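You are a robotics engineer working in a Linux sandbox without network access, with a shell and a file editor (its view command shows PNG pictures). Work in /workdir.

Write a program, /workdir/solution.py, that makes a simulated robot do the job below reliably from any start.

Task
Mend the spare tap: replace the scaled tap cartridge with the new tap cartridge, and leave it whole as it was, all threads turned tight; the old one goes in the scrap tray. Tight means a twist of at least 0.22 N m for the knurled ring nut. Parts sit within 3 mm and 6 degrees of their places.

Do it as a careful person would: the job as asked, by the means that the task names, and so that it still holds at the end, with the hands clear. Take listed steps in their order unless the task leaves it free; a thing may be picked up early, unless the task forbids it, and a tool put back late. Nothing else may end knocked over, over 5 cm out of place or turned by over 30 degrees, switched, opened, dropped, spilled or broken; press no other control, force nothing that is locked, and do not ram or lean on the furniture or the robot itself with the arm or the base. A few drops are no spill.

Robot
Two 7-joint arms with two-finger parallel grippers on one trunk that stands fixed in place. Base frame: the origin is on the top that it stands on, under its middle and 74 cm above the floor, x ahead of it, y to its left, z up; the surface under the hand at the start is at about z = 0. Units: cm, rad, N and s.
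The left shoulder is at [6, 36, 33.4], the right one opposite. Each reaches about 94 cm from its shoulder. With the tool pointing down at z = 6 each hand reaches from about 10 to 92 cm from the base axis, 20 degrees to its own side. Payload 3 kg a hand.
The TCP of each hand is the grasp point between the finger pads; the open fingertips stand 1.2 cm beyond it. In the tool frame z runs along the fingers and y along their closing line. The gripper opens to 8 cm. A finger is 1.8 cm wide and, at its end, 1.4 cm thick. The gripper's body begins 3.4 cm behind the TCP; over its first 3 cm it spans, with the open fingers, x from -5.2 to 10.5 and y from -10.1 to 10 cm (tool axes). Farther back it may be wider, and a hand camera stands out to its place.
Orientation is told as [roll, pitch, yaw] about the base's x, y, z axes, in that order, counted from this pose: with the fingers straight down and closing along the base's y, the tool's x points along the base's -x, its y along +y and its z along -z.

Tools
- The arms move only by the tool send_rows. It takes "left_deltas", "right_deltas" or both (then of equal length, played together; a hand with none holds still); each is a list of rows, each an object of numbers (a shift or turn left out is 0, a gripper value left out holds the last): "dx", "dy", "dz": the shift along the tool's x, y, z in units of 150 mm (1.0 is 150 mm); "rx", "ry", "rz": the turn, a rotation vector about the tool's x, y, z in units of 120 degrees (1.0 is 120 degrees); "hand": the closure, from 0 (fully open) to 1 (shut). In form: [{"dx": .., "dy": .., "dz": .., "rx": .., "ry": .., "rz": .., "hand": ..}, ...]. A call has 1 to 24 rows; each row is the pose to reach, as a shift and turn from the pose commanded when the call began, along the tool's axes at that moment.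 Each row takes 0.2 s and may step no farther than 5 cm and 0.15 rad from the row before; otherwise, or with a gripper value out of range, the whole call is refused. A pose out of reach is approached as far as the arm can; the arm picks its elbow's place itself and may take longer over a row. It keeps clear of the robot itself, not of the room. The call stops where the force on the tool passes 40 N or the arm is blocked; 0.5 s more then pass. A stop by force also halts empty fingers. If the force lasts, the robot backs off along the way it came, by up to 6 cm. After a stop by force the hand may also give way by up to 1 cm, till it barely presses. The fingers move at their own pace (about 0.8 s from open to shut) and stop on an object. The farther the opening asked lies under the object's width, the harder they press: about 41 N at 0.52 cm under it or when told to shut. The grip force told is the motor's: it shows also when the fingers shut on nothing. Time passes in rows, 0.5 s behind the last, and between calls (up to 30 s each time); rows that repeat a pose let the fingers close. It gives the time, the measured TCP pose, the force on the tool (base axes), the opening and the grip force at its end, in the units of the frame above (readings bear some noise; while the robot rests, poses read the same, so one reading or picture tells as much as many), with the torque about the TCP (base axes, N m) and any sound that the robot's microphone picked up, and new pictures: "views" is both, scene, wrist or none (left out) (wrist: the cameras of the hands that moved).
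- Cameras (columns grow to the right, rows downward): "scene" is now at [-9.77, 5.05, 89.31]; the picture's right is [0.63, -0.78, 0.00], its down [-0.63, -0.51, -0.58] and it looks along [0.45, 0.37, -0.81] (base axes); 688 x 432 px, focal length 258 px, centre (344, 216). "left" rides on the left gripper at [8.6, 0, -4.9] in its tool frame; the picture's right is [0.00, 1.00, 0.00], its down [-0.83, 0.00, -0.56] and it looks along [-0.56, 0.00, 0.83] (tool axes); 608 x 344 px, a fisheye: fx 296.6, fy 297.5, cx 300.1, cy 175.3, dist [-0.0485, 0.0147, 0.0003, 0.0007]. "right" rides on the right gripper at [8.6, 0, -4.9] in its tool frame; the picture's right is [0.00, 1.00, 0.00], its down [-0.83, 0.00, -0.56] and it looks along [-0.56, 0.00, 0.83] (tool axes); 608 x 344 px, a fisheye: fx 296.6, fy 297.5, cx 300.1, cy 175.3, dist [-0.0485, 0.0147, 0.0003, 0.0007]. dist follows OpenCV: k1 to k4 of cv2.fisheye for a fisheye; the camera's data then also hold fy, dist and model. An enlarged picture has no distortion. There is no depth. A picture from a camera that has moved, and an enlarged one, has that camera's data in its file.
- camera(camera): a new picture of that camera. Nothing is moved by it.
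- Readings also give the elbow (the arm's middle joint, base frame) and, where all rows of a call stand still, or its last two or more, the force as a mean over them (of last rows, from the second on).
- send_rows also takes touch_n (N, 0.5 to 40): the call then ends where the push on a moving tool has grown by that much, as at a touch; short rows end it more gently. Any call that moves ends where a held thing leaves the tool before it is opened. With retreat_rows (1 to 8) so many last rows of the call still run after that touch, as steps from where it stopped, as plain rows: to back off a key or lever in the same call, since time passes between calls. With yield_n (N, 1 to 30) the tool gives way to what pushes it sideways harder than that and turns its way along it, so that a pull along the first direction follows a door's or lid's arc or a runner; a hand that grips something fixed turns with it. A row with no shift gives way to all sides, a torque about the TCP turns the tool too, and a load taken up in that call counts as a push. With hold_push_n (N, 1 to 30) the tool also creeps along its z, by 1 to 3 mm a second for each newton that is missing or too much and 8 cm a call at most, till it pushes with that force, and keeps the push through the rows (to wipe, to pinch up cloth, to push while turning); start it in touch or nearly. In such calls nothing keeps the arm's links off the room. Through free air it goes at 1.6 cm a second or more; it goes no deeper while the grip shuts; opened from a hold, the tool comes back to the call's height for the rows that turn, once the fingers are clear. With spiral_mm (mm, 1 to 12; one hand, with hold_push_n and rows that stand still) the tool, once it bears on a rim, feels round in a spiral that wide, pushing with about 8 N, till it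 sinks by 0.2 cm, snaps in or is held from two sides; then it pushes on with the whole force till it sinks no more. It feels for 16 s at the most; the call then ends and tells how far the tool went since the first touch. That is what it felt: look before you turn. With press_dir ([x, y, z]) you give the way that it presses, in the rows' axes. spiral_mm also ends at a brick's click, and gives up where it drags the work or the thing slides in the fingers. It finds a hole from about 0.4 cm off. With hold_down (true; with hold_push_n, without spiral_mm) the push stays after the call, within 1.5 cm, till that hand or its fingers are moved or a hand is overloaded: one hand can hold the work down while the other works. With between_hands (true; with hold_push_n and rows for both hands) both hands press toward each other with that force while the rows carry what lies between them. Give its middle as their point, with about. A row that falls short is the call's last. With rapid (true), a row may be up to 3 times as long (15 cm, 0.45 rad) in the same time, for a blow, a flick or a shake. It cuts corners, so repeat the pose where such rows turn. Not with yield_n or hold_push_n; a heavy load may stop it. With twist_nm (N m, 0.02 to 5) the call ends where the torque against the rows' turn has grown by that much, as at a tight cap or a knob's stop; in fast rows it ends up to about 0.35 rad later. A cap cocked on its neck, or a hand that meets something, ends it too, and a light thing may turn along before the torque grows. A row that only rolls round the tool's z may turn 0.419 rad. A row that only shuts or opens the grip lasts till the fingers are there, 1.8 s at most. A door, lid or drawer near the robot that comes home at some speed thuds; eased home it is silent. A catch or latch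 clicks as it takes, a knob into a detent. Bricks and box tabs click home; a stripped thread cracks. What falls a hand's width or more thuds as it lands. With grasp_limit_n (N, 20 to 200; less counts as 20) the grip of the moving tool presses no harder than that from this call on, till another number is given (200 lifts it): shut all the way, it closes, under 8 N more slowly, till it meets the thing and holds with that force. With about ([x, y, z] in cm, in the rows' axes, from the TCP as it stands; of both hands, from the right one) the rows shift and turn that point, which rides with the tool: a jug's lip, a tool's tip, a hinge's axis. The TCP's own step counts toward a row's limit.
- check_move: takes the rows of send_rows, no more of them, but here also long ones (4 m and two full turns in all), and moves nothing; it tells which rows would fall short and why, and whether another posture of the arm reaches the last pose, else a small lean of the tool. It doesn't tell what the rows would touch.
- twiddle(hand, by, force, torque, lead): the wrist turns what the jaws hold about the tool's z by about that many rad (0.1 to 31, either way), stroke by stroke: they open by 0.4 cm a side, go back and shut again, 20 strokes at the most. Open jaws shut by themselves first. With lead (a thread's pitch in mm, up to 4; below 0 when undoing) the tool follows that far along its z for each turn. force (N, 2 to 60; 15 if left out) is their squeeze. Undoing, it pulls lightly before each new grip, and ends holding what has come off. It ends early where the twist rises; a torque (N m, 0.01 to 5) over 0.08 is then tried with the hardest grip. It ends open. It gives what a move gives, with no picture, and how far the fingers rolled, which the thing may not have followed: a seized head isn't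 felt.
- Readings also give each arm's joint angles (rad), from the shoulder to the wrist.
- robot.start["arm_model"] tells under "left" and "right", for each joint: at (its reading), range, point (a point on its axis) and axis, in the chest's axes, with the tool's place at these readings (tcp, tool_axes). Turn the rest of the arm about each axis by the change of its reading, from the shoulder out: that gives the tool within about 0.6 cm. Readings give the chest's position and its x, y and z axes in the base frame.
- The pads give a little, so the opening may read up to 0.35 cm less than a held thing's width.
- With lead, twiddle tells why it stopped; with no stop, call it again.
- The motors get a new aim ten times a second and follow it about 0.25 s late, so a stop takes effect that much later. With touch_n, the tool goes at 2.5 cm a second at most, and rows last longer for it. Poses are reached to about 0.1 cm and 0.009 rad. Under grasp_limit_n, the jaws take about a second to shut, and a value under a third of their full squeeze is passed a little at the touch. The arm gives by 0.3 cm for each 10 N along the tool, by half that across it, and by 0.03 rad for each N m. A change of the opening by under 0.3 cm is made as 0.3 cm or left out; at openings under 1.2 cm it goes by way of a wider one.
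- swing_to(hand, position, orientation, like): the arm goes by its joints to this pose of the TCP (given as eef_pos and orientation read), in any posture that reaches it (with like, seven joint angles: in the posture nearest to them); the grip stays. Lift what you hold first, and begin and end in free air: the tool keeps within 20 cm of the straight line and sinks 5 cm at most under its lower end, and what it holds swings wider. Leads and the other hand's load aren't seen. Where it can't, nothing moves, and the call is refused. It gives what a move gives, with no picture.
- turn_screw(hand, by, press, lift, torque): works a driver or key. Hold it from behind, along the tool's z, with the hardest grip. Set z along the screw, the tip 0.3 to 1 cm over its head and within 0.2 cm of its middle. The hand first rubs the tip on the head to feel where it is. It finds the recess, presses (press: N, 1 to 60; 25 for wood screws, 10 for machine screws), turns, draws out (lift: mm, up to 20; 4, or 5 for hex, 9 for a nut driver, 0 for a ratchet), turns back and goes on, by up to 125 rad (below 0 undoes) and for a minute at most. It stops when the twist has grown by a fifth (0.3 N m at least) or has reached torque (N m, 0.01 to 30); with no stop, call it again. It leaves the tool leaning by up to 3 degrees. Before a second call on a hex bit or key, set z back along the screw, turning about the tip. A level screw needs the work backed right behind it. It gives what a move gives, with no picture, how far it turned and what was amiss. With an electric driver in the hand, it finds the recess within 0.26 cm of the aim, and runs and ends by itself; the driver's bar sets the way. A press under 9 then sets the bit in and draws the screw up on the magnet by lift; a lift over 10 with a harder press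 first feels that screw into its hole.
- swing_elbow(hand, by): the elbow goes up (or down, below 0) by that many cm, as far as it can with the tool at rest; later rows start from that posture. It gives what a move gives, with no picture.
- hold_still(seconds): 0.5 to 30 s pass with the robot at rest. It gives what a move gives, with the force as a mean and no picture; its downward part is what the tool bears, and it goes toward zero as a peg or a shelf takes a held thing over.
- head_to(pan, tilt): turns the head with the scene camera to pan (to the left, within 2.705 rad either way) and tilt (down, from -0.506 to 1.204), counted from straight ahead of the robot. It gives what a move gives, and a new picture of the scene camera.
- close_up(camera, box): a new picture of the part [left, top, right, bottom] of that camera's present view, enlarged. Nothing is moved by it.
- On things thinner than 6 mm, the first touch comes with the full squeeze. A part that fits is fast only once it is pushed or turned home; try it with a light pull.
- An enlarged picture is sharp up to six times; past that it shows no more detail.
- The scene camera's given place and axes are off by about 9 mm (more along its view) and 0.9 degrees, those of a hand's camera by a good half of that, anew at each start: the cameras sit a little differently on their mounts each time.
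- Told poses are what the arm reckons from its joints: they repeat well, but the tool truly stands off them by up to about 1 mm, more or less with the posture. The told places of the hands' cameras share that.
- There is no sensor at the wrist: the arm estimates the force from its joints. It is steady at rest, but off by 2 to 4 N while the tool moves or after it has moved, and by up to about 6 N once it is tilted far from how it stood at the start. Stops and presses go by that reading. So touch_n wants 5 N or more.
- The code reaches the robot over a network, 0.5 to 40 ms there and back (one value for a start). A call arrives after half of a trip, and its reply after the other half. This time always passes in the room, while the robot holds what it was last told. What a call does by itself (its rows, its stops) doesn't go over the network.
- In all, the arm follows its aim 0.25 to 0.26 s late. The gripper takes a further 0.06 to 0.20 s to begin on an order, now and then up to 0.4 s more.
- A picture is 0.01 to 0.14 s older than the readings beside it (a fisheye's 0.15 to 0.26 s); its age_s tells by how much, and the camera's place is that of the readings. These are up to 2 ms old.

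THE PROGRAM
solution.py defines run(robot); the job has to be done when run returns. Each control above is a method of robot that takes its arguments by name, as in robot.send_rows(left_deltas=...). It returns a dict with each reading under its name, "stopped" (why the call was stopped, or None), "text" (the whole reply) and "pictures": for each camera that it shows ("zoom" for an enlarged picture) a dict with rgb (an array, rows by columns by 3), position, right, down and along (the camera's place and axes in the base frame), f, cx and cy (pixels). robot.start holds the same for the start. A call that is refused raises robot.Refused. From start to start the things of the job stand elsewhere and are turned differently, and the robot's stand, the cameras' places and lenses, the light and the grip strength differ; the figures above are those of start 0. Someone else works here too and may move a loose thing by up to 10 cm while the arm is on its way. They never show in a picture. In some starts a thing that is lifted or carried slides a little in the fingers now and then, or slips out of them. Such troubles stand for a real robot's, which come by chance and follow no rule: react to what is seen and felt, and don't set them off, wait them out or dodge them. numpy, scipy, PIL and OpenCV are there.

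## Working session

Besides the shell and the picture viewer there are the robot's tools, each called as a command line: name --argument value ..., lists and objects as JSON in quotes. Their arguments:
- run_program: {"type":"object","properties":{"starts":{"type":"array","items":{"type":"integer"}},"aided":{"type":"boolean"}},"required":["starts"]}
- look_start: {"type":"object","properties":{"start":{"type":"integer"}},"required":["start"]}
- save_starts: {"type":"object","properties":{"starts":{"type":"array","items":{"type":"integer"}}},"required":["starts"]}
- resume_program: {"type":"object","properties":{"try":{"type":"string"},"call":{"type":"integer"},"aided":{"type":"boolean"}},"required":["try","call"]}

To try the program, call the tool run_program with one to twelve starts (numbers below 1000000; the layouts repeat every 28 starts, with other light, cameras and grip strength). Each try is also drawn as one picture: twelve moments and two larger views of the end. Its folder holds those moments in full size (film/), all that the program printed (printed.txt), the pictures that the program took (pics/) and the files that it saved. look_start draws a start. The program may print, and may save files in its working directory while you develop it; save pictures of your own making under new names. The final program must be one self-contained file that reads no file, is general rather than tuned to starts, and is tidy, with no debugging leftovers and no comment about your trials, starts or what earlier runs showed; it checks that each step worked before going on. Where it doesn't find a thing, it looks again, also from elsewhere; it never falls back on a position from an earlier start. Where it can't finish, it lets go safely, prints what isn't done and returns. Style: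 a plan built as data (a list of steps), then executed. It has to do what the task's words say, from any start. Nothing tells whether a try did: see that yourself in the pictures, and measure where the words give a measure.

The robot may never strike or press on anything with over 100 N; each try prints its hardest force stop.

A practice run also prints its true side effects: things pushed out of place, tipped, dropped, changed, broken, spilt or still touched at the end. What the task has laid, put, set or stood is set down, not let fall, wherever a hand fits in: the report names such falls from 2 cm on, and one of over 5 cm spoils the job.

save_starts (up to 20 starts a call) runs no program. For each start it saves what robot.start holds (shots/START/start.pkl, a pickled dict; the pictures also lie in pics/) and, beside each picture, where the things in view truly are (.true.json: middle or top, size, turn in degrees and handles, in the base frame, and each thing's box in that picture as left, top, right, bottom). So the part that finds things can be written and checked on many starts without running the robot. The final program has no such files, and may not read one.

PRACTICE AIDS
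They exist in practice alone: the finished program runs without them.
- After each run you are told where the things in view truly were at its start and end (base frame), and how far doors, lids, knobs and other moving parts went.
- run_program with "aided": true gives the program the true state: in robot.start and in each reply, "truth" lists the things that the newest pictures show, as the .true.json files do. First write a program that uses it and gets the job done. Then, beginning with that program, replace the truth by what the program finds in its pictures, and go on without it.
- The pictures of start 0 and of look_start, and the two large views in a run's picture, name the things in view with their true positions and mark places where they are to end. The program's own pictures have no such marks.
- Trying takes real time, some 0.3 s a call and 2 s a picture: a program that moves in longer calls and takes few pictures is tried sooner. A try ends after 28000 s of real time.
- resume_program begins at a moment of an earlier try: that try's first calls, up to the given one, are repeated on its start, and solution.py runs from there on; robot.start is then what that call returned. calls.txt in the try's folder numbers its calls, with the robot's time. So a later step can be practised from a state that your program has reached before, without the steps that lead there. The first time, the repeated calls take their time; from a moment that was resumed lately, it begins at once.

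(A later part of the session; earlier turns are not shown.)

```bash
        self.travel(hand, raised(spot @ inv(hand.load), 3))
        self.set_down(hand, spot)

    def let_go(self, hand):
        """Lower whatever the hand holds onto the bare table, however it lies in the fingers."""
        part = hand.part
        hand.load = pose(-UP * part.height)
        spot = self.choose_spot(hand, self.right)
        self.travel(hand, raised(spot @ inv(hand.load), 3))
        hand.feel(raised(hand.aim, 1.0 - place_of(hand.aim)[2]), 6, 0.2)
        self.room.lost[part] = place_of(spot)
        hand.open(hand.gap + 2.0)
        hand.move(raised(hand.aim, 10), step=2.0)


# ---------------------------------------------------------------- the job

class Job(Handler):
    def take_off(self, part):
        if part in self.room.mounted:
            self.hold(self.right, part)
        for hand in self.hands:
            if hand.part:
                self.set_aside(hand, self.right)
        if part in self.room.lost:
            self.search(part)
        if apart(self.room.loose[part], self.room.tap) < 8 or tilt_of(self.room.loose[part]) > 0.1:
            self.hold(self.right, part)
            self.set_aside(self.right, self.right)

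    def scrap(self, part):
        room = self.room
        for hand in self.hands:
            self.hold(hand, part)
            self.sight_load(hand)
            spot = self.reach_tray(hand)
            if spot is not None:
                self.set_down(hand, spot)
                if room.in_tray(carry(room.loose[part], part.middle), 1.5):
                    return
        raise Setback(f'the {part.name} is not in the tray')

    def choose_tray_spot(self, hand):
        room, options = self.room, []
        obstacles, points = room.obstacles(), hand.points(2.0)
        for x, y, yaw in grid(span(3.4, 1.7), span(1.7, 1.7), ALL_ROUND):
            spot = room.tray @ pose((x, y, TRAY_FLOOR), yaw)
            goal = spot @ inv(hand.load)
            if hand.suits(goal):
                space = clearance(obstacles, carry(goal, points))
                if space > 0.6:
                    options.append((0.3 * np.hypot(x, 2 * y) + 0.15 * hand.turn_to(goal) - min(space, 2), spot, goal))
        return next((spot for _, spot, goal in self.ranked(options)[:16]
                     if self.can_go(hand, raised(goal, 4), goal, backed(goal, self.HOVER))), None)

    def reach_tray(self, hand):
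        """Carry the held part to a spot over the tray, wherever that now is. None if the hand cannot get there."""
        room = self.room
        for _ in range(4):
            spot, before = self.choose_tray_spot(hand), room.tray
            if spot is None:
                return None
            self.travel(hand, raised(spot @ inv(hand.load), 4))
            tray = find_tray([hand.view()], place_of(before), 12)
            if tray is not None and apart(tray, before) < 0.8:
                return spot
            self.search_tray(hand, place_of(before), 14)
        raise Setback('the tray does not stay in one place')

    def mount(self, part):
        room, hand = self.room, self.right
        self.hold(hand, part)
        self.sight_load(hand)
        seat = raised(part.seat, THREAD if part is NUT else 0)
        if not part.keyed:
            wrist = hand.stroke[0] if part is NUT else np.clip(hand.wrist, -2.5, 1)
            seat = seat @ pose(yaw=hand.sense * (wrist - hand.wrist_at(room.tap @ seat @ inv(hand.load))))
        entry = part.seat[2, 3] + part.entry - seat[2, 3]
        self.travel(hand, raised(room.tap @ seat @ inv(hand.load), entry + 2.0))
        self.sight_load(hand)
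        self.sight_tap(hand)
        goal = room.tap @ seat @ inv(hand.load)
        hand.move(raised(goal, entry + 0.4), step=1.0)
        hand.settle(raised(goal, entry + 0.4))
        self.link.heard = ''
        self.insert(hand, goal)
        if part is DOME:
            self.snap_home(hand)
        if part is NUT:
            self.screw_home(hand)
        else:
            room.mounted.append(part)
        hand.open(hand.width + 2.0)
        hand.move(raised(hand.aim, 7.0), step=2.0)
        self.check_seat(hand, part)

    def insert(self, hand, goal):
        """Lower a part into its place; where it catches, feel round for the way in."""
        for _ in range(3):
            hand.feel(raised(goal, -0.4), 6, 0.25)
            if place_of(hand.pose)[2] - place_of(goal)[2] > 0.3:
                hand.press(8, spiral_mm=3)
            if place_of(hand.pose)[2] - place_of(goal)[2] < 0.3:
                return
            goal = pose((*place_of(hand.pose)[:2], place_of(goal)[2]), yaw_of(goal), lean_of(goal))
        raise Setback(f'the {hand.part.name} does not go into its place')

    def snap_home(self, hand):
        for force, options in ((22, {}), (30, {}), (30, {'spiral_mm': 1.5})):
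            hand.press(force, **options)
            if 'snap' in self.link.heard:
                return
        raise Setback(f'the {hand.part.name} does not snap on')

    def screw_home(self, hand):
        """Start the nut under a light push, run it down, and tighten it."""
        low, high = hand.stroke
        turned = high - hand.wrist
        hand.roll(-turned, step=0.3, hold_push_n=6)
        self.room.mounted.append(NUT)
        for _ in range(9):
            rise = max(THREAD - PITCH * turned / (2 * PI), 0)
            self.regrip_nut(hand, rise, low, 27)
            stiff = hand.roll(low - high, -min(PITCH * (high - low) / (2 * PI), rise), twist_nm=0.35)['stopped']
            turned += hand.wrist - low
            if (stiff and turned > 15 or turned > 22) and self.tighten(hand) > TIGHT:
                return
        raise Setback('the ring nut does not come tight')

    def tighten(self, hand):
        """Turn on in small steps, in which the pads slip over a tight nut's knurl. Gives the twist that it bore."""
        self.regrip_nut(hand, 0, -2.0, 32)
        twists, gaps = [hand.read('wrist_torque')[2]], []
        for _ in range(10):
            hand.roll(-0.08)
            twists.append(hand.read('wrist_torque')[2])
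            gaps.append(hand.gap)
        hand.open(hand.width + 2.0)
        idle = (twists[0] + hand.read('wrist_torque')[2]) / 2
        return np.sort(twists)[-3:].mean() - idle if np.ptp(gaps) > 0.05 else 0.0

    def check_seat(self, hand, part):
        """See that a part sits level and at its height on the tap."""
        room = self.room
        seat = room.tap @ part.seat
        view = hand.zoom(carry(seat, UP * (part.height - 1.5)), 4.0)
        frame, score = refine([view], part.among(room.solids(part)), seat, part.limit((0.02, 0.02, 0.3, 0.03, 0.03, 0.05)))
        off = inv(seat) @ frame
        if score < SEEN or norm(place_of(off)) > 0.28 or tilt_of(off) > 0.08 or abs(yaw_of(off)) > 0.08:
            raise Setback(f'the {part.name} is not on its seat')

    def clear_away(self):
        for hand in self.hands:
            self.withdraw(hand)

    def come_free(self, misheld):
        """After a setback: back off, and take note of a part that fell or has to be put down."""
        for hand in sorted(self.hands, key=lambda each: each.part is not None):
            self.link.call('hold_still', seconds=1.0)
            hand.aim = hand.pose
            if hand.part and hand.gap < 0.25:
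                self.room.lost[hand.part] = place_of(hand.pose)
                hand.part = None
            if hand.part is None:
                hand.open(min(max(hand.gap, hand.width + 1.4), 8))
            else:
                misheld, hand.width = misheld or not hand.grips(), hand.gap
            if place_of(hand.aim)[2] < 24 or tilt_of(hand.aim) > 0.6:
                hand.feel(backed(hand.aim, 6), 25, 1.0)
            if hand.part and misheld:
                self.let_go(hand)

    def attempt(self, step):
        trouble = None
        for self.setbacks in range(6):
            try:
                if trouble:
                    self.come_free(isinstance(trouble, Misheld))
                return step.action(self, *step.parts)
            except Setback as setback:
                print(f'{step.title}: {setback}')
                trouble = setback
        raise Failure('it went wrong too often')

    def give_up(self):
        """Leave nothing in the fingers, and the hands clear."""
        for action in (lambda: self.come_free(True), self.clear_away):
            with suppress(Setback):
                if self.room.bare is not None:
                    action()


Step = namedtuple('Step', 'title action parts', defaults=[()])

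PLAN = [
    Step('look the table over', Job.survey),
    Step('take the handle off', Job.take_off, [HANDLE]),
    Step('take the dome cover off', Job.take_off, [DOME]),
    Step('unscrew the ring nut', Job.take_off, [NUT]),
    Step('put the scaled cartridge in the scrap tray', Job.scrap, [OLD]),
    Step('put the new cartridge in', Job.mount, [NEW]),
    Step('screw the ring nut on tight', Job.mount, [NUT]),
    Step('press the dome cover on', Job.mount, [DOME]),
    Step('put the handle on', Job.mount, [HANDLE]),
    Step('take the hands away', Job.clear_away),
]


def run(robot):
    job = Job(robot)
    for number, step in enumerate(PLAN):
        try:
            job.attempt(step)
        except Failure as failure:
            job.give_up()
            print(f'Stopped: {failure}. Not done: ' + '; '.join(rest.title for rest in PLAN[number:]))
            return
    print('The tap is mended.')
E
python3 - <<'E'
def sub(f,a,b):
    s=open(f).read(); assert s.count(a)==1,(f,a,s.count(a)); open(f,'w').write(s.replace(a,b))
sub('src/a_base.py',"from dataclasses","from contextlib import suppress\nfrom dataclasses")
sub('src/a_base.py',"from functools import cached_property\n","from functools import cached_property\nfrom itertools import islice\n")
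sub('src/a_base.py','''class Failure(''','''class Misheld(Setback):
    """A part lies in the fingers so that it has to be put down and taken anew."""


class Failure(''')
sub('src/b_hand.py',"        self.sense = 1","        self.stroke = self.wrist_range + [0.45, -0.45]\n        self.sense = 1")
e='src/e_parts.py'
sub(e,"    grips: list             # the first","    entry: float            # how far it rises from there till it is clear of the tap\n    grips: list             # the first")
sub(e,"pose((0, 0, 13.4)),\n","pose((0, 0, 13.4)), 1.6,\n")
sub(e,"pose((0, 0, 11.2)), ","pose((0, 0, 11.2)), 3.8, ")
sub(e,"pose((0, 0, 10.4)), ","pose((0, 0, 10.4)), 4.6, ")
sub(e,"pose((0, 0, 6.6), PI / 2), [Grip(7.6, 0.85, [0, PI / 2, PI, -PI / 2]), Grip(5.5, 2.37), Grip(1.9, 3.55)],\n           blueness)","pose((0, 0, 6.6), PI / 2), 4.6,\n           [Grip(7.6, 0.85, [0, PI / 2, PI, -PI / 2]), Grip(5.5, 2.37), Grip(1.9, 3.55)], blueness)")
sub(e,"TRAY_HALF, TRAY_FLOOR = (6.75, 5.0), 0.4","TIGHT = 0.22                        # N m\nBASE_HALF = (5.5, 4.5)\nTRAY_HALF, TRAY_FLOOR = np.array([6.75, 5.0]), 0.4")
sub('src/g_job.py',"""            parts += [Block(self.tray @ pose((*(side * np.array(TRAY_HALF) * axis), 0)), TRAY_HALF * (1 - axis), 0.3, 2.3)
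""","""            parts += [Block(self.tray @ pose((*side * axis * TRAY_HALF, 0)), (1 - axis) * TRAY_HALF, 0.3, 2.3)
""")
s=open('dev/hook.py').read()
s=s.replace("for _n in [n for n, f in vars(Job).items() if callable(f) and n not in ('__init__', 'ranked', 'can_go', 'vantages', 'best_of', 'in_tray', 'attempt')]: _wrap(_n)",
"for _n in [n for c in Job.__mro__[:-1] for n, f in vars(c).items() if callable(f) and n not in ('__init__', 'ranked', 'can_go', 'vantages', 'other', 'standby', 'attempt')]: _wrap(_n)")
s=s.replace("try: return f(self, *a, **k)","res = None\n        try:\n            res = f(self, *a, **k); return res").replace("notes=dict(getattr(self, 'notes', {}), twists=getattr(self, 'twists', None), seat=getattr(self, 'seat', None))","res=res if isinstance(res, (float, bool, np.ndarray)) else None").replace("fits=FITS[-1:]","fits=FITS[f0:]").replace("n0 = len(LOG);","n0 = len(LOG); f0 = len(FITS);")
s=s.replace("mounted=[p.name for p in j.room.mounted],","mounted=[p.name for p in j.room.mounted], lost={p.name: f for p, f in j.room.lost.items()},")
open('dev/hook.py','w').write(s)
s=open('dev/ev.py').read().replace("e['fits'],","(max(e['fits']) if e['fits'] else ''),"); open('dev/ev.py','w').write(s)
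E
sh dev/mk.sh && cat > /tmp/t2.py <<'E'
exec(open('/workdir/dev/env.py').read())
import time
for p in (HANDLE,DOME,NUT,NEW):
    print(p.name,len(p.square_grasps()),len(list(p.grasps(UP,span(.75,.25)))))
    rests=[p.rests[1]]+p.rests[17:]
    if p is HANDLE: rests=[p.rests[1]@pose(yaw=PI/2+0.15),p.rests[17]]
    for rest in rests:
        t=time.time(); out={}
        for g in p.grasps(rest[2,:3],span(.75,.25)):
            goal=rest@g.frame
            if carry(goal,hand_points(g.width+1.6))[:,2].min()<0.2: continue
            n=len(list(p.partners(g))); out.setdefault((round(g.frame[2,3],2),round(tilt_of(g.frame),1)),[]).append(n)
        print('  ',round(tilt_of(rest),1),{(float(a),float(b)):v for (a,b),v in out.items() if max(v)},round(time.time()-t,1))
E
python3 /tmp/t2.py
```

```text
handle 3 76
   1.6 {} 0.0
   3.1 {(0.8, 2.9): [4, 4, 4, 5, 5, 4, 4, 4, 5, 4, 4, 5], (0.8, 3.1): [4, 7, 7, 4, 7, 7], (0.8, 2.6): [3, 4, 8, 6, 4, 4, 4, 8, 4], (0.8, 2.4): [0, 1, 4, 4, 4, 1, 0]} 0.9
dome cover 12 168
   1.6 {} 0.6
   3.1 {(0.65, 3.1): [12, 12, 12, 12, 12, 12, 12, 12, 12, 12, 12, 12]} 0.5
ring nut 12 252
   1.6 {} 1.3
   3.1 {(0.8, 3.1): [10, 10, 10, 10, 10, 10, 10, 10, 10, 10, 10, 10]} 0.7
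new cartridge 4 94
   1.6 {(1.9, 1.3): [0, 2], (1.9, 1.6): [0, 8], (1.9, 1.8): [0, 14], (1.9, 2.1): [7], (1.9, 2.3): [15]} 0.8
```

```bash
cd /workdir && ls && wc -l src/* dev/* && cat dev/mk.sh && cat src/a_base.py src/c_view.py src/d_room.py
```

```text
dev
pics
runs
shots
solution.py
src
start0
tune1.txt
tune2.txt
   107 src/a_base.py
   221 src/b_hand.py
   251 src/c_view.py
    65 src/d_room.py
   120 src/e_parts.py
   180 src/f_find.py
   750 src/g_job.py
   299 dev/aided1.py
    58 dev/cal.py
    17 dev/cal2.py
    33 dev/chart.py
    15 dev/collect.py
    18 dev/e1.py
     9 dev/elb.py
    39 dev/env.py
    22 dev/err.py
     7 dev/ev.py
    26 dev/geo.py
    26 dev/geo2.py
    28 dev/geo3.py
    44 dev/hook.py
    22 dev/kin.py
    13 dev/lg.py
    70 dev/lib0.py
    13 dev/logs.py
     3 dev/mk.sh
    14 dev/mont.py
    14 dev/show.py
    30 dev/t_dots.py
    27 dev/t_fit.py
    10 dev/t_fit2.py
     8 dev/t_look.py
    12 dev/t_sp.py
    13 dev/t_sur.py
    14 dev/t_sur2.py
    16 dev/t_sur3.py
    13 dev/tr.py
    35 dev/tune.py
    17 dev/vis.py
  2679 total
cd /workdir; cat src/a_base.py src/c_view.py src/d_room.py src/e_parts.py src/b_hand.py src/f_find.py src/g_job.py > solution.py
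[ "$1" = final ] || cat dev/hook.py >> solution.py
python3 -c "exec(open('solution.py').read())"
"""Mend the spare tap: take off handle, dome and ring nut, swap the cartridge, put all back.

Poses are 4 x 4 matrices in the base frame, in cm. A part's frame has its origin under its axis,
z up and x along its lever or key. A hand's frame has its origin at the TCP, z up toward the wrist,
y along the closing line, and the camera on the side of -x.
"""
import re
from collections import namedtuple
from contextlib import suppress
from dataclasses import dataclass, replace
from functools import cached_property
from itertools import islice

import cv2
import numpy as np
from numpy.linalg import inv, norm
from scipy.optimize import least_squares
from scipy.spatial import cKDTree
from scipy.spatial.transform import Rotation

PI = np.pi
UP = np.array([0.0, 0.0, 1.0])


class Setback(Exception):
    """A step went wrong in a way that a new try may mend."""


class Misheld(Setback):
    """A part lies in the fingers so that it has to be put down and taken anew."""


class Failure(Exception):
    """The job cannot be finished."""


# ---------------------------------------------------------------- poses

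def rotation(vector):
    return Rotation.from_rotvec(vector).as_matrix()


def pose(at=(0, 0, 0), yaw=0.0, lean=(0, 0)):
    """A frame turned by yaw about the vertical, then leant by a level rotation vector."""
    frame = np.eye(4)
    frame[:3, :3] = rotation([lean[0], lean[1], 0]) @ rotation([0, 0, yaw])
    frame[:3, 3] = at
    return frame


def lean_of(frame):
    up = frame[:3, 2]
    side = np.hypot(up[0], up[1])
    if side < 1e-9:
        return np.array([0.0 if up[2] > 0 else PI, 0.0])
    return np.array([-up[1], up[0]]) * np.arctan2(side, up[2]) / side


def yaw_of(frame):
    level = pose(lean=-lean_of(frame)) @ frame
    return np.arctan2(level[1, 0], level[0, 0])


def tilt_of(frame):
    return norm(lean_of(frame))


def place_of(frame):
    return frame[:3, 3]


def apart(one, other):
    """The level distance between two frames."""
    return norm((place_of(one) - place_of(other))[:2])


def raised(frame, by):
    return pose((0, 0, by)) @ frame


def backed(frame, by):
    """A hand's pose, drawn back along its own axis."""
    return frame @ pose((0, 0, by))


def pitched(angle):
    return pose(lean=(0, angle))


def wrap(angle):
    return (angle + PI) % (2 * PI) - PI


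def carry(frame, points):
    return np.asarray(points, float) @ frame[:3, :3].T + frame[:3, 3]


def grid(*axes):
    return np.stack(np.meshgrid(*axes, indexing='ij'), -1).reshape(-1, len(axes))


def span(reach, step):
    """Evenly spaced values from -reach to reach, with 0 among them."""
    count = int(np.ceil(reach / step - 1e-9))
    return np.linspace(-reach, reach, 2 * count + 1)


# ---------------------------------------------------------------- pictures

def told_frame(picture):
    frame = pose(picture['position'])
    axes = np.stack([picture['right'], picture['down'], picture['along']], 1)
    frame[:3, :3] = Rotation.from_matrix(axes).as_matrix()
    return frame


def nudge(change):
    """A frame from a shift and a rotation vector."""
    frame = pose(change[:3])
    frame[:3, :3] = rotation(change[3:])
    return frame


def blur(image, sigma):
    return cv2.GaussianBlur(image, (0, 0), sigma)


def disc(radius):
    size = 2 * int(round(radius)) + 1
    return cv2.getStructuringElement(cv2.MORPH_ELLIPSE, (size, size))


def sample(image, pixels):
    """The image's values at pixels of any array shape; zero outside it."""
    flat = np.asarray(pixels, np.float32).reshape(-1, 2)
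    padded = np.resize(flat, (len(flat) // 2048 + 1, 2048, 2))
    values = cv2.remap(image, padded, None, cv2.INTER_LINEAR).reshape(-1, *image.shape[2:])
    return values[:len(flat)].reshape(*pixels.shape[:-1], *image.shape[2:])


class View:
    """A picture with its camera, and the solids (shape, pose) that the hand carries before it."""

    def __init__(self, picture, mount=np.eye(4), screens=(), cast=(0, 0, 0)):
        self.rgb = np.asarray(picture['rgb'], np.uint8)
        self.told = told_frame(picture)
        self.frame = self.told @ mount
        self.screens, self.cast = list(screens), np.float32(cast)
        self.f = picture['f']
        self.focal = np.array([picture['f'], picture.get('fy', picture['f'])])
        self.centre = np.array([picture['cx'], picture['cy']])
        self.bend = picture['dist'] if picture.get('model') == 'fisheye' else None
        self.fields = {}

    @property
    def eye(self):
        return place_of(self.frame)

    def project(self, points):
        local = (points - self.eye) @ self.frame[:3, :3]
        if self.bend is None:
            return local[..., :2] / np.maximum(local[..., 2:], 1e-3) * self.focal + self.centre
        off = np.hypot(local[..., :1], local[..., 1:2]) + 1e-9
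        angle = np.arctan2(off, local[..., 2:])
        angle = angle * np.polyval([*self.bend[::-1], 1], angle * angle)
        return local[..., :2] * angle / off * self.focal + self.centre

    def shows(self, pixels):
        return np.all((pixels > 3) & (pixels < np.array(self.rgb.shape[1::-1]) - 4), axis=-1)

    def scale_at(self, point):
        """Pixels for each cm at a point."""
        depth = norm(point - self.eye)
        return self.f / (depth if self.bend is not None else max((point - self.eye) @ self.frame[:3, 2], 1.0))

    @cached_property
    def shade(self):
        """Logarithmic colours, in which a shadow changes all channels alike."""
        return np.log(blur(self.rgb.astype(np.float32), 1.0) + 12)

    @cached_property
    def tints(self):
        """The same without the colour cast of camera and light."""
        return self.shade - self.cast

    @cached_property
    def detail(self):
        grey = self.shade.mean(2)
        return grey - blur(grey, 2.5)

    @cached_property
    def clear(self):
        """1 where the picture shows the room, 0 at its dark rim and on the screens."""
        mask = (self.rgb.max(2) > 3).astype(np.uint8)
        mask = cv2.morphologyEx(mask, cv2.MORPH_CLOSE, disc(6))
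        for shape, at in self.screens:
            for piece in shape.pieces:
                corners = self.project(carry(at, piece))
                cv2.fillConvexPoly(mask, cv2.convexHull(np.clip(corners, -3000, 3000).astype(np.int32)), 0)
        return cv2.erode(mask, disc(8), borderValue=0).astype(np.float32)

    def edges(self, sigma=0):
        """Edge strength (0 to 1) times the doubled direction of the edge's normal, spread by sigma pixels."""
        if not self.fields:
            du, dv = (cv2.Sobel(self.shade, cv2.CV_32F, *order, scale=1 / 8) for order in ((1, 0), (0, 1)))
            field = np.dstack([(du * du - dv * dv).sum(2), 2 * (du * dv).sum(2)])
            size = norm(field, axis=2) + 1e-12
            steep = np.sqrt(size)
            crest = (steep / cv2.dilate(steep, disc(2))) ** 4
            floor = max(3.5 * np.median(steep), 0.012)
            self.fields[0] = field * (crest / (size + floor ** 2))[..., None].astype(np.float32)
        if sigma not in self.fields:
            self.fields[sigma] = blur(self.fields[0], sigma) * np.float32(np.hypot(sigma, 0.7) / 0.7)
        return self.fields[sigma]


# ---------------------------------------------------------------- shapes, and fitting them to pictures

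class Shape:
    """A solid made of a turned profile, (radius, height) from the foot round the outside, and of boxes.

    rings are further level circles, (centre, radius), that show on it.
    """

    CELL = 0.02

    def __init__(self, profile=(), boxes=(), rings=(), step=0.15):
        self.profile = np.array(profile, float).reshape(-1, 2)
        self.boxes = [(frame, inv(frame), np.array(half)) for frame, half in boxes]
        self.section = np.zeros((1, 1), np.uint8)
        points, tangents, rings, self.flanks = [], [], list(rings), np.zeros((0, 4))
        if len(profile):
            self.section = np.zeros((self.profile.max(0)[::-1] / self.CELL + 4).astype(int), np.uint8)
            cv2.fillPoly(self.section, [np.rint(self.profile / self.CELL + [0, 1]).astype(np.int32)], 1)
            self.section = cv2.erode(self.section, disc(2))
            runs = np.roll(self.profile, -1, 0) - self.profile
            slopes = np.arctan2(runs[:, 1], runs[:, 0])
            for (radius, height), run, slope, before in zip(self.profile, runs, slopes, np.roll(slopes, 1)):
                for part in np.arange(0.5, max(norm(run) / step, 1)) / max(np.ceil(norm(run) / step), 1):
                    self.flanks = np.vstack([self.flanks, [*((radius, height) + part * run), np.sin(slope), -np.cos(slope)]])
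                if radius > 0 and abs(wrap(slope - before)) > 0.4:
                    rings.append(((0, 0, height), radius))
        for centre, radius in rings:
            ring = np.exp(2j * PI * np.linspace(0, 1, max(int(2 * PI * radius / step), 20), endpoint=False))
            points.append(np.stack([ring.real, ring.imag, np.zeros(len(ring))], 1) * radius + centre)
            tangents.append(np.stack([-ring.imag, ring.real, np.zeros(len(ring))], 1))
        self.pieces = [np.concatenate(points)] if points else []
        for frame, _, half in self.boxes:
            self.pieces.append(carry(frame, grid(*[(-size, size) for size in half])))
            for axis in range(3):
                lines = [span(half[k] - step / 2, step) if k == axis else [-half[k], half[k]] for k in range(3)]
                points.append(carry(frame, grid(*lines)))
                tangents.append(np.tile(frame[:3, axis], (len(points[-1]), 1)))
        self.creases = np.concatenate(points), np.concatenate(tangents)
        self.reach = norm(self.creases[0], axis=1).max()

    def holds(self, points):
        cell = np.rint(np.stack([points[..., 2] / self.CELL + 1, np.hypot(points[..., 0], points[..., 1]) / self.CELL]))
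        rows, columns = (np.clip(index, 0, size - 1).astype(int) for index, size in zip(cell, self.section.shape))
        inside = self.section[rows, columns] > 0
        for _, back, half in self.boxes:
            inside |= np.all(np.abs(carry(back, points)) < half - 0.02, axis=-1)
        return inside

    def hides(self, points, eye):
        toward = (eye - points) / norm(eye - points, axis=1, keepdims=True)
        nearest = -np.sum(points * toward, 1)
        close = norm(points + nearest[:, None] * toward, axis=1) < self.reach + 0.5
        steps = np.maximum(nearest[close, None] - self.reach, 0) + np.arange(0, 2 * self.reach, 0.17)
        hidden = np.zeros(len(points), bool)
        hidden[close] = self.holds(points[close, None] + steps[..., None] * toward[close, None]).any(1)
        return hidden

    def outline(self, view, frame, most=1000, screens=()):
        """Points and tangents, in the shape's frame, of the edges that a view would show."""
        eye = carry(inv(frame), view.eye)
        radius, height, out, up = self.flanks[np.abs(self.flanks[:, 2]) > 0.05].T
        cosine = (radius - up * (eye[2] - height) / out) / max(np.hypot(*eye[:2]), 1e-6)
        points, tangents = [self.creases[0]], [self.creases[1]]
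        for sign in (1, -1):
            side = np.exp(1j * (np.arctan2(eye[1], eye[0]) + sign * np.arccos(np.clip(cosine, -1, 1))))
            limb = np.stack([radius * side.real, radius * side.imag, height], 1)
            along = np.cross(np.stack([out * side.real, out * side.imag, up], 1), eye - limb)
            points.append(limb[np.abs(cosine) < 1])
            tangents.append((along / norm(along, axis=1, keepdims=True))[np.abs(cosine) < 1])
        points, tangents = np.concatenate(points), np.concatenate(tangents)
        every = max(len(points) // (2 * most), 1)
        points, tangents = points[::every], tangents[::every]
        ray = (eye - points) / norm(eye - points, axis=1, keepdims=True)
        seen = view.shows(view.project(carry(frame, points))) & (np.abs(np.sum(ray * tangents, 1)) < 0.93)
        for shape, at in [(self, frame), *view.screens, *screens]:
            seen[seen] = ~shape.hides(carry(inv(at) @ frame, points[seen]), carry(inv(at), view.eye))
        return points[seen], tangents[seen]


class Group:
    """Shapes that keep their places in one frame, among other solids (shape, pose) that may hide them."""

    def __init__(self, members, screens=()):
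        self.members, self.screens = list(members), list(screens)

    def outline(self, view, frame, most=1000):
        points, tangents = [], []
        for shape, at in self.members:
            others = [(other, frame @ place) for other, place in self.members if other is not shape]
            own, along = shape.outline(view, frame @ at, most, others + self.screens)
            points.append(carry(at, own))
            tangents.append(along @ at[:3, :3].T)
        return np.concatenate(points), np.concatenate(tangents)


def trace(view, frames, points, tangents):
    """Pixels and unit normals of an outline, for one pose or a stack of poses."""
    turned = np.swapaxes(frames[..., :3, :3], -1, -2)
    placed = points @ turned + frames[..., None, :3, 3]
    pixels = view.project(placed)
    along = view.project(placed + 0.02 * tangents @ turned) - pixels
    return pixels, along[..., ::-1] * [1, -1] / (norm(along, axis=-1, keepdims=True) + 1e-9)


def response(field, pixels, normals):
    """How well the picture's edges at the pixels agree with the normals."""
    value = sample(field, pixels)
    u, v = normals[..., 0], normals[..., 1]
    return np.minimum(value[..., 0] * (u * u - v * v) + value[..., 1] * 2 * u * v, 1.0)


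def refine(views, shape, frame, freedom, pivot=None, reach=0.3):
    """Draw a pose onto the pictures' edges; gives it with a score from 0 to 1.

    freedom: how far it may shift along and turn about the axes of pivot (its own frame if left out).
    """
    pivot = frame if pivot is None else pivot
    freedom, change, local = np.array(freedom, float), np.zeros(6), inv(pivot) @ frame
    free = np.flatnonzero(freedom)
    for number, width in enumerate(np.geomspace(reach, 0.02, 9)):
        if number % 3 == 0:
            outlines = [shape.outline(view, frame) for view in views]
        slopes, misses, found = [np.diag(1 / freedom[free])], [-change[free] / freedom[free]], []
        for view, outline in zip(views, outlines):
            scale = view.scale_at(place_of(frame))
            sigma = max(width * scale, 1.0)
            pixels, normals = trace(view, frame, *outline)
            offsets = span(2.5 * sigma, 0.7)
            agree = response(view.edges(), pixels[:, None] + offsets[:, None] * normals[:, None], normals[:, None])
            agree = np.maximum(agree, 0) * np.exp(-0.5 * (offsets / (1.3 * sigma)) ** 2)
            weight = agree ** 4 + 1e-12
            found.append(agree.max(1))
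            trust = found[-1] / (4 * sigma)
            moved = np.stack([pivot @ nudge(change + 1e-3 * np.eye(6)[k]) @ local for k in free])
            slopes.append(trust[:, None] * np.sum((trace(view, moved, *outline)[0] - pixels) * normals, -1).T * 1e3)
            misses.append(trust * (weight @ offsets) / weight.sum(1))
        change[free] += np.linalg.lstsq(np.concatenate(slopes), np.concatenate(misses), rcond=None)[0]
        frame = pivot @ nudge(change) @ local
    found = np.concatenate(found)
    return frame, found.sum() / (len(found) + 15)


# ---------------------------------------------------------------- room for the hand

class Block:
    """An obstacle: a rounded rectangle in plan, solid from the table up to its top."""

    def __init__(self, frame, half, radius, top):
        self.back = inv(pose((*place_of(frame)[:2], 0), yaw_of(frame)))
        self.half, self.radius, self.top = np.array(half, float), radius, top

    def beside(self, points):
        over = np.abs(carry(self.back, points)[..., :2]) - self.half
        return norm(np.maximum(over, 0), axis=-1) + np.minimum(over.max(-1), 0) - self.radius

    def distance(self, points):
        side, above = self.beside(points), points[..., 2] - self.top
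        return np.hypot(np.maximum(side, 0), np.maximum(above, 0)) + np.minimum(np.maximum(side, above), 0)


class Heap:
    """An obstacle known by points on it, each the top of a column that stands on the table."""

    def __init__(self, points, margin):
        cells = np.unique(np.round(points / 0.5), axis=0) * 0.5
        columns = [cells[cells[:, 2] >= drop] - [0, 0, drop] for drop in np.arange(0, cells[:, 2].max() + 0.1)]
        self.tree = cKDTree(np.unique(np.concatenate(columns), axis=0))
        self.feet = cKDTree(cells[:, :2])
        self.margin, self.top = margin, cells[:, 2].max()

    def beside(self, points):
        return self.feet.query(points[..., :2])[0] - self.margin

    def distance(self, points):
        return np.minimum(self.tree.query(points, distance_upper_bound=4)[0], 4) - self.margin


def clearance(obstacles, points):
    """The least distance between points and obstacles, counted up to 3 cm."""
    return min(obstacle.distance(points[points[:, 2] < obstacle.top + 3]).min(initial=3.0) for obstacle in obstacles)


def slab(xs, ys, z, step=1.0):
    return grid(*[np.linspace(a, b, int(np.ceil(abs(b - a) / step)) + 1) for a, b in (xs, ys)], [z])


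HAND_BODY = np.concatenate([
    slab((-3.2, 3.2), (-10.1, 10.1), 3.4, 1.3),         # the gripper's body
    slab((3.2, 5.2), (-2.2, 2.2), 3.4),                 # the box on its back
    slab((-11.5, -3.2), (-2.2, 2.2), 3.6, 1.3),         # the camera
    slab((-7.0, 7.0), (-8.0, 8.0), 11.0, 2.7)])         # the wrist


def hand_points(gap):
    """Points all over the underside of a hand."""
    inner = gap / 2
    finger = np.concatenate([slab((-0.9, 0.9), (inner, inner + 1.4), -1.2, 0.9),
                             slab((-1.0, 1.0), (inner + 1.2, inner + 2.2), 1.0),
                             slab((-1.0, 1.0), (inner + 2.2, inner + 3.2), 2.4)])
    return np.concatenate([HAND_BODY, finger, finger * [1, -1, 1]])


def hand_bulk(gap):
    """Points all through a hand."""
    return np.concatenate([hand_points(gap)] + [HAND_BODY + rise * UP for rise in (1.5, 3, 4.5, 6)])
```

```bash
cd /workdir && cat src/e_parts.py src/b_hand.py
```

```text
# ---------------------------------------------------------------- the parts

Grip = namedtuple('Grip', 'height width yaws along', defaults=[None, 0.0])      # without yaws: all round
Grasp = namedtuple('Grasp', 'frame width cost')         # frame: the hand's pose in the part's frame


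@dataclass(eq=False)
class Part:
    name: str
    shape: Shape
    seat: np.ndarray        # its pose in the tap's frame
    entry: float            # how far it rises from there till it is clear of the tap
    grips: list             # the first serves for mounting
    tint: object = None     # a measure of its colour

    def __post_init__(self):
        self.keyed = bool(self.shape.boxes)
        self.round = Shape(self.shape.profile)
        self.points = self.shape.creases[0][::3]
        self.height = self.points[:, 2].max()
        self.radius, length = self.shape.profile.max(0)
        self.middle = UP * length / 2
        self.rests = [pose()] + [pose((0, 0, self.radius), yaw) @ pitched(PI / 2) @ pose(-self.middle)
                                 for yaw in np.arange(16) * PI / 8]
        if length < 2 * self.radius:
            self.rests.append(pose((0, 0, length)) @ pitched(PI))

    def limit(self, freedom):
        """A freedom of movement, without the yaw if that does not show."""
        return np.array(freedom) * [1, 1, 1, 1, 1, self.keyed]

    def among(self, screens):
        return Group([(self.shape, np.eye(4))], screens)

    def grasps(self, up=UP, leans=(0,)):
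        """The grasps that come from about one direction, and in which only the finger pads meet the part."""
        for rank, grip in enumerate(self.grips):
            for number, yaw in enumerate(grip.yaws or np.arctan2(up[1], up[0]) + ALL_ROUND):
                line = pose((grip.along, 0, grip.height), yaw)
                ahead, _, above = up @ line[:3, :3]
                for lean in leans:
                    frame = line @ pitched(np.arctan2(ahead, above) + lean)
                    x, y, z = carry(inv(frame), self.points).T
                    struck = (z > 3.1) | ((np.abs(x) < 1.15) & (z > -1.35) & (np.abs(y) > grip.width / 2 + 0.35))
                    if up @ frame[:3, 2] > 0.7 and not struck.any():
                        yield Grasp(frame, grip.width, rank + 3 * abs(lean) + 0.1 * number * bool(grip.yaws))

    def square_grasps(self):
        """The grasps along its axis in which it is taken off the tap and put on."""
        return [grasp for grasp in self.grasps() if grasp.cost < 1]

    def stands_with(self, grasp):
        """Whether a hand that holds it so can stand it upright on the table."""
        return tilt_of(grasp.frame) < 0.6 and carry(grasp.frame, hand_points(grasp.width + 2))[:, 2].min() > 0.1

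    def partners(self, held):
        """The grasps in which a second hand can take it from a first one, and stand it upright."""
        first = cKDTree(carry(held.frame, hand_bulk(held.width)))
        for grasp in self.grasps(leans=(0, 0.4)):
            bulk = hand_bulk(grasp.width + 1.4)
            if self.stands_with(grasp) and all(first.query(carry(backed(grasp.frame, by), bulk))[0].min() > 1.0
                                               for by in (0, 1.5, 3)):
                yield grasp


def box(at, half, pitch=0.0):
    return pose(at) @ pitched(pitch), half


def finger_shape(gap):
    return Shape(boxes=[box((0, side * (gap / 2 + out), z), half) for side in (1, -1) for out, z, half in
                        ((0.7, -0.15, (0.9, 0.7, 1.05)), (1.8, 1.5, (1.05, 0.8, 0.6)), (2.6, 2.9, (1.05, 0.9, 0.8)))],
                 step=0.6)


def redness(tints):
    return tints[..., 0] - tints[..., 1] - np.abs(tints[..., 1] - tints[..., 2])


def blueness(tints):
    return tints[..., 2] - tints[..., 0]


def yellowness(tints):
    return tints[..., 1] - tints[..., 2]


ALL_ROUND = np.arange(12) * PI / 6
DOTS = np.array([(0, -0.5, 2.6), (0, 0.5, 2.6)])        # the red and the blue dot on the handle
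HUB = [(2.1, 0)] + [(2.1 * np.cos(a) ** 0.8, 1.91 + 0.7 * np.sin(a) ** 0.9) for a in np.linspace(0, PI / 2, 24)]

HANDLE = Part('handle', Shape([(0, 0)] + HUB, [box((4.96, 0, 2.58), (3.4, 0.87, 0.18), -0.16)],
                              [(dot, 0.21) for dot in DOTS]),
              pose((0, 0, 13.4)), 1.6,
              [Grip(1.6, 4.17, [0, 0.3, -0.3]), Grip(1.6, 4.17), Grip(0.8, 4.17), Grip(2.7, 1.74, [0, PI], along=5.5)])
DOME = Part('dome cover', Shape([(2.1, 0), (2.37, 0), (2.37, 1.73), (1.88, 2.21), (1.04, 2.21), (1.04, 1.65),
                                 (2.1, 1.65)]),
            pose((0, 0, 11.2)), 3.8, [Grip(1.6, 4.66), Grip(0.65, 4.66)])
NUT = Part('ring nut', Shape([(1.27, 0), (1.57, 0), (1.64, 0.83), (1.86, 0.83), (1.86, 2.19), (1.81, 2.33),
                              (1.27, 2.33)]),
           pose((0, 0, 10.4)), 4.6, [Grip(2.3, 3.76), Grip(1.5, 3.76), Grip(0.8, 3.76)], yellowness)
NEW = Part('new cartridge', Shape([(0, 0), (1.75, 0), (1.75, 3.74), (1.2, 3.74), (1.2, 5.89), (1.1, 5.99), (0, 5.99)],
                                  [box((0, 0, 7.14), (0.45, 0.45, 1.14)), box((1.81, 0, 2.09), (0.25, 0.24, 1.66))]),
           pose((0, 0, 6.6), PI / 2), 4.6,
           [Grip(7.6, 0.85, [0, PI / 2, PI, -PI / 2]), Grip(5.5, 2.37), Grip(1.9, 3.55)], blueness)
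OLD = replace(NEW, name='scaled cartridge', tint=None)

BODY = Shape([(1.8, 8.6), (2.35, 8.6), (2.35, 11.2), (1.8, 11.2)])
BASE = Shape([(0, 2), (2.35, 2), (2.35, 8.6), (0, 8.6)], [box((0, 0, 1), (5.5, 4.5, 1))], step=0.3)
SPOUT = Shape(boxes=[box((8.4, 0, 7.4), (6.3, 1.1, 1.1), -0.2)], step=0.6)
TAP_TOP = 15.0                      # of the cartridge's stem
THREAD, PITCH = 0.45, 0.15          # the ring nut's travel, and its share for each turn
TIGHT = 0.22                        # N m
BASE_HALF = (5.5, 4.5)
TRAY_HALF, TRAY_FLOOR = np.array([6.75, 5.0]), 0.4

RESTING = (0.5, 0.5, 0.03, 0, 0, 0.1)           # how a part that was put down may differ from a guess
FALLEN = (0.5, 0.5, 0.4, 0.15, 0.15, 0.15)      # and one that fell


# ---------------------------------------------------------------- the hands

class Link:
    """The robot with its newest readings."""

    def __init__(self, robot):
        self.robot = robot
        self.reading = robot.start
        self.heard = ''

    def call(self, name, **arguments):
        try:
            reply = getattr(self.robot, name)(**arguments)
        except self.robot.Refused as refusal:
            raise Setback(f'{name} was refused: {refusal}') from None
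        if 'left_eef_pos' in reply:
            self.reading = reply
        self.heard += ' '.join(re.findall(r'heard: .*', reply['text']))
        return reply


class Hand:
    """One arm, moved in base-frame poses. `aim` follows the pose that it was last told."""

    FLIP = np.array([-1.0, 1.0, -1.0])      # between the hand's frame and the tool's axes
    CAMERA = np.array([[0, 0.8268, 0.5625, -8.6], [1, 0, 0, 0], [0, 0.5625, -0.8268, 4.9], [0, 0, 0, 1]])

    def __init__(self, link, side):
        self.link, self.side = link, side
        start = link.robot.start
        model = start['arm_model'][side]
        self.shoulder = np.add(model['point'][0], start['chest position'])[:2]
        self.shoulder_height = model['point'][1][2] + start['chest position'][2]
        self.wrist_range = np.array(model['range'][6])
        self.stroke = self.wrist_range + [0.45, -0.45]
        self.sense = 1 if side == 'left' else -1        # wrist angle gained for each rad of yaw
        self.lens = start['pictures'][side]
        self.mount = np.eye(4)                          # the camera's offset from its told place
        self.calibrated = False
        first = View(self.lens)
        self.cast = np.median(first.shade[first.clear > 0], 0)
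        self.rested = None                              # the reading after the last pause
        self.part, self.load, self.width = None, None, 0.0      # what it holds, its pose in the hand, its width
        self.offset = np.zeros(3)                       # from the told TCP to the pictures' frame
        self.offset = place_of(told_frame(self.lens) @ inv(self.CAMERA)) - place_of(self.pose)
        self.aim = self.pose

    def read(self, name):
        return np.array(self.link.reading[f'{self.side}_{name}'], float)

    @property
    def pose(self):
        frame = pose(self.read('eef_pos') + self.offset)
        frame[:3, :3] = Rotation.from_euler('xyz', self.read('orientation')).as_matrix()
        return frame

    @property
    def gap(self):
        return float(self.read('finger_gap'))

    @property
    def wrist(self):
        return self.read('joint angles')[6]

    def bearing(self, frame):
        """Direction from the shoulder to the wrist when the hand has this pose."""
        x, y = carry(frame, [0, 0, 20.7])[:2] - self.shoulder
        return np.arctan2(y, x)

    def wrist_at(self, goal):
        """The wrist angle to expect at a pose, taken the way round that suits the joint's range."""
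        turn = yaw_of(goal) - self.bearing(goal) - yaw_of(self.aim) + self.bearing(self.aim)
        middle = self.wrist_range.mean()
        return middle + wrap(self.wrist + self.sense * turn - middle)

    def wrist_room(self, goal):
        angle = self.wrist_at(goal)
        return min(angle - self.wrist_range[0], self.wrist_range[1] - angle)

    def turn_to(self, goal):
        return abs(self.wrist_at(goal) - self.wrist)

    def route(self, goals, step=4.0, turn_step=0.125, start=None):
        """Poses along straight lines through the goals."""
        poses, start = [], self.aim if start is None else start
        for goal in goals:
            turn = (self.sense * (self.wrist_at(goal) - self.wrist_at(start))
                    + self.bearing(goal) - self.bearing(start))
            shift, lean = place_of(goal) - place_of(start), lean_of(goal) - lean_of(start)
            count = max(1, int(np.ceil(max(norm(shift) / step, np.hypot(turn, norm(lean)) / turn_step))))
            poses += [pose(place_of(start) + part * shift, yaw_of(start) + part * turn, lean_of(start) + part * lean)
                      for part in np.arange(1, count + 1) / count]
            start = goal
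        return poses

    def raise_elbow(self):
        """Bring an elbow that has drifted aside, toward the walls, back over the arm."""
        x, y = self.read('elbow')[:2] - self.shoulder
        bearing = self.bearing(self.aim)
        if abs(y * np.cos(bearing) - x * np.sin(bearing)) > 8 and tilt_of(self.aim) < 0.6:
            self.link.call('swing_elbow', hand=self.side, by=15)

    def swing(self, goal, posture):
        """Go to a pose by the joints, ending near a posture."""
        angles = Rotation.from_matrix(goal[:3, :3]).as_euler('xyz')
        self.link.call('swing_to', hand=self.side, position=(place_of(goal) - self.offset).tolist(),
                       orientation=angles.tolist(), like=list(posture))
        self.aim = self.pose

    def rows(self, poses):
        rows, turn = [], np.zeros(3)
        for frame in poses:
            change = inv(self.aim) @ frame
            least = Rotation.from_matrix(change[:3, :3]).as_rotvec()
            whole = 2 * PI * least / max(norm(least), 1e-9)
            turn = min((least, least - whole, least + whole), key=lambda other: norm(other - turn))
            values = np.r_[place_of(change) * self.FLIP / 15, turn * self.FLIP / np.radians(120)]
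            rows.append(dict(zip(('dx', 'dy', 'dz', 'rx', 'ry', 'rz'), map(float, values))))
        return rows

    def stretch(self, goal):
        """How far the arm is stretched at a pose: 1 when it is straight."""
        wrist = carry(goal, [0, 0, 20.7]) - [*self.shoulder, self.shoulder_height]
        level = wrist - goal[:3, 2] * (wrist @ goal[:3, 2])
        return norm(wrist - 8.8 * level / norm(level)) / 71.5

    def suits(self, *goals):
        """A quick guess whether poses are within the arm's length and the wrist's range."""
        return all(self.wrist_room(goal) > 0.3 and self.stretch(goal) < 0.99 for goal in goals)

    def reaches(self, *goals):
        rows = self.rows(self.route(goals, 60.0, 0.8))
        reply = self.link.call('check_move', **{self.side + '_deltas': rows})
        return 'every row is in reach' in reply['text']

    def play(self, poses, closure=None, **options):
        """Run through the poses. The reply gains 'short': whether the hand ended off its way."""
        for first in range(0, len(poses), 24):
            batch = poses[first:first + 24]
            rows = self.rows(batch)
            if closure is not None:
                rows = [dict(row, hand=float(closure)) for row in rows]
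            reply = self.link.call('send_rows', **{self.side + '_deltas': rows}, **options)
            short = bool(reply['stopped']) or 'out of reach' in reply['text']
            self.aim = self.pose if short or 'hold_push_n' in options else batch[-1]
            if short:
                break
        if self.part and not self.grips():
            raise Setback(f'the {self.part.name} left the fingers')
        return dict(reply, short=short)

    def move(self, *goals, step=4.0, **options):
        """A move that is meant to touch nothing."""
        reply = self.play(self.route(goals, step), **options)
        if reply['short']:
            raise Setback(f"the {self.side} hand was held up: {reply['stopped'] or 'out of reach'}")

    def settle(self, goal):
        """Make up for what a free hand is still off its goal."""
        self.aim = self.pose
        if norm(place_of(goal) - place_of(self.aim)) > 0.05:
            self.move(goal, step=1.0)

    def feel(self, goal, force, step):
        """Go toward a pose until something is touched; tells whether it was."""
        return bool(self.play(self.route([goal], step), touch_n=force)['stopped'])

    def press(self, force, **options):
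        return self.play([self.aim] * 4, hold_push_n=force, **options)

    def roll(self, angle, rise=0.0, step=0.4, **options):
        """Turn about the hand's own axis, anticlockwise from above."""
        count = max(1, int(np.ceil(abs(angle) / step)))
        parts = np.arange(1, count + 1) / count
        return self.play([self.aim @ pose((0, 0, rise * part), angle * part) for part in parts], **options)

    def open(self, gap=8.0):
        self.part = None
        if abs(self.gap - gap) > 0.25:
            self.play([self.aim], closure=np.clip(1 - gap / 8, 0, 1))
        if norm(place_of(self.pose) - place_of(self.aim)) > 0.15:
            self.aim = self.pose

    def shut(self, force=200):
        self.play([self.aim], closure=1, grasp_limit_n=force)

    def grips(self):
        return abs(self.gap - self.width) < 0.45

    @property
    def grasp(self):
        return Grasp(inv(self.load), self.width, 0)

    def points(self, wider=0.0):
        """Points on the hand and on what it holds."""
        load = [carry(self.load, self.part.points)] if self.part else []
        return np.concatenate([hand_points(self.gap + wider)] + load)

    def picture(self, name, **arguments):
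        """A view taken at rest."""
        if self.link.reading is not self.rested:
            self.rested = self.link.call('hold_still', seconds=0.5)
        picture = next(iter(self.link.call(name, camera=self.side, **arguments)['pictures'].values()))
        screens = [(finger_shape(self.gap), self.pose)]
        if self.part:
            screens.append((self.part.shape, self.pose @ self.load))
        return View(picture, self.mount, screens, self.cast)

    def view(self):
        return self.picture('camera')

    def zoom(self, point, radius):
        """An enlarged view of a ball round a point."""
        eye = View(self.lens)
        eye.frame = self.pose @ self.CAMERA @ self.mount
        height, width = self.lens['rgb'].shape[:2]
        half = int(np.clip(eye.f * radius / norm(point - place_of(eye.frame)), 50, height // 2 - 1))
        u, v = np.clip(eye.project(point), half, [width - half, height - half]).astype(int).tolist()
        return self.picture('close_up', box=[u - half, v - half, u + half, v + half])
```

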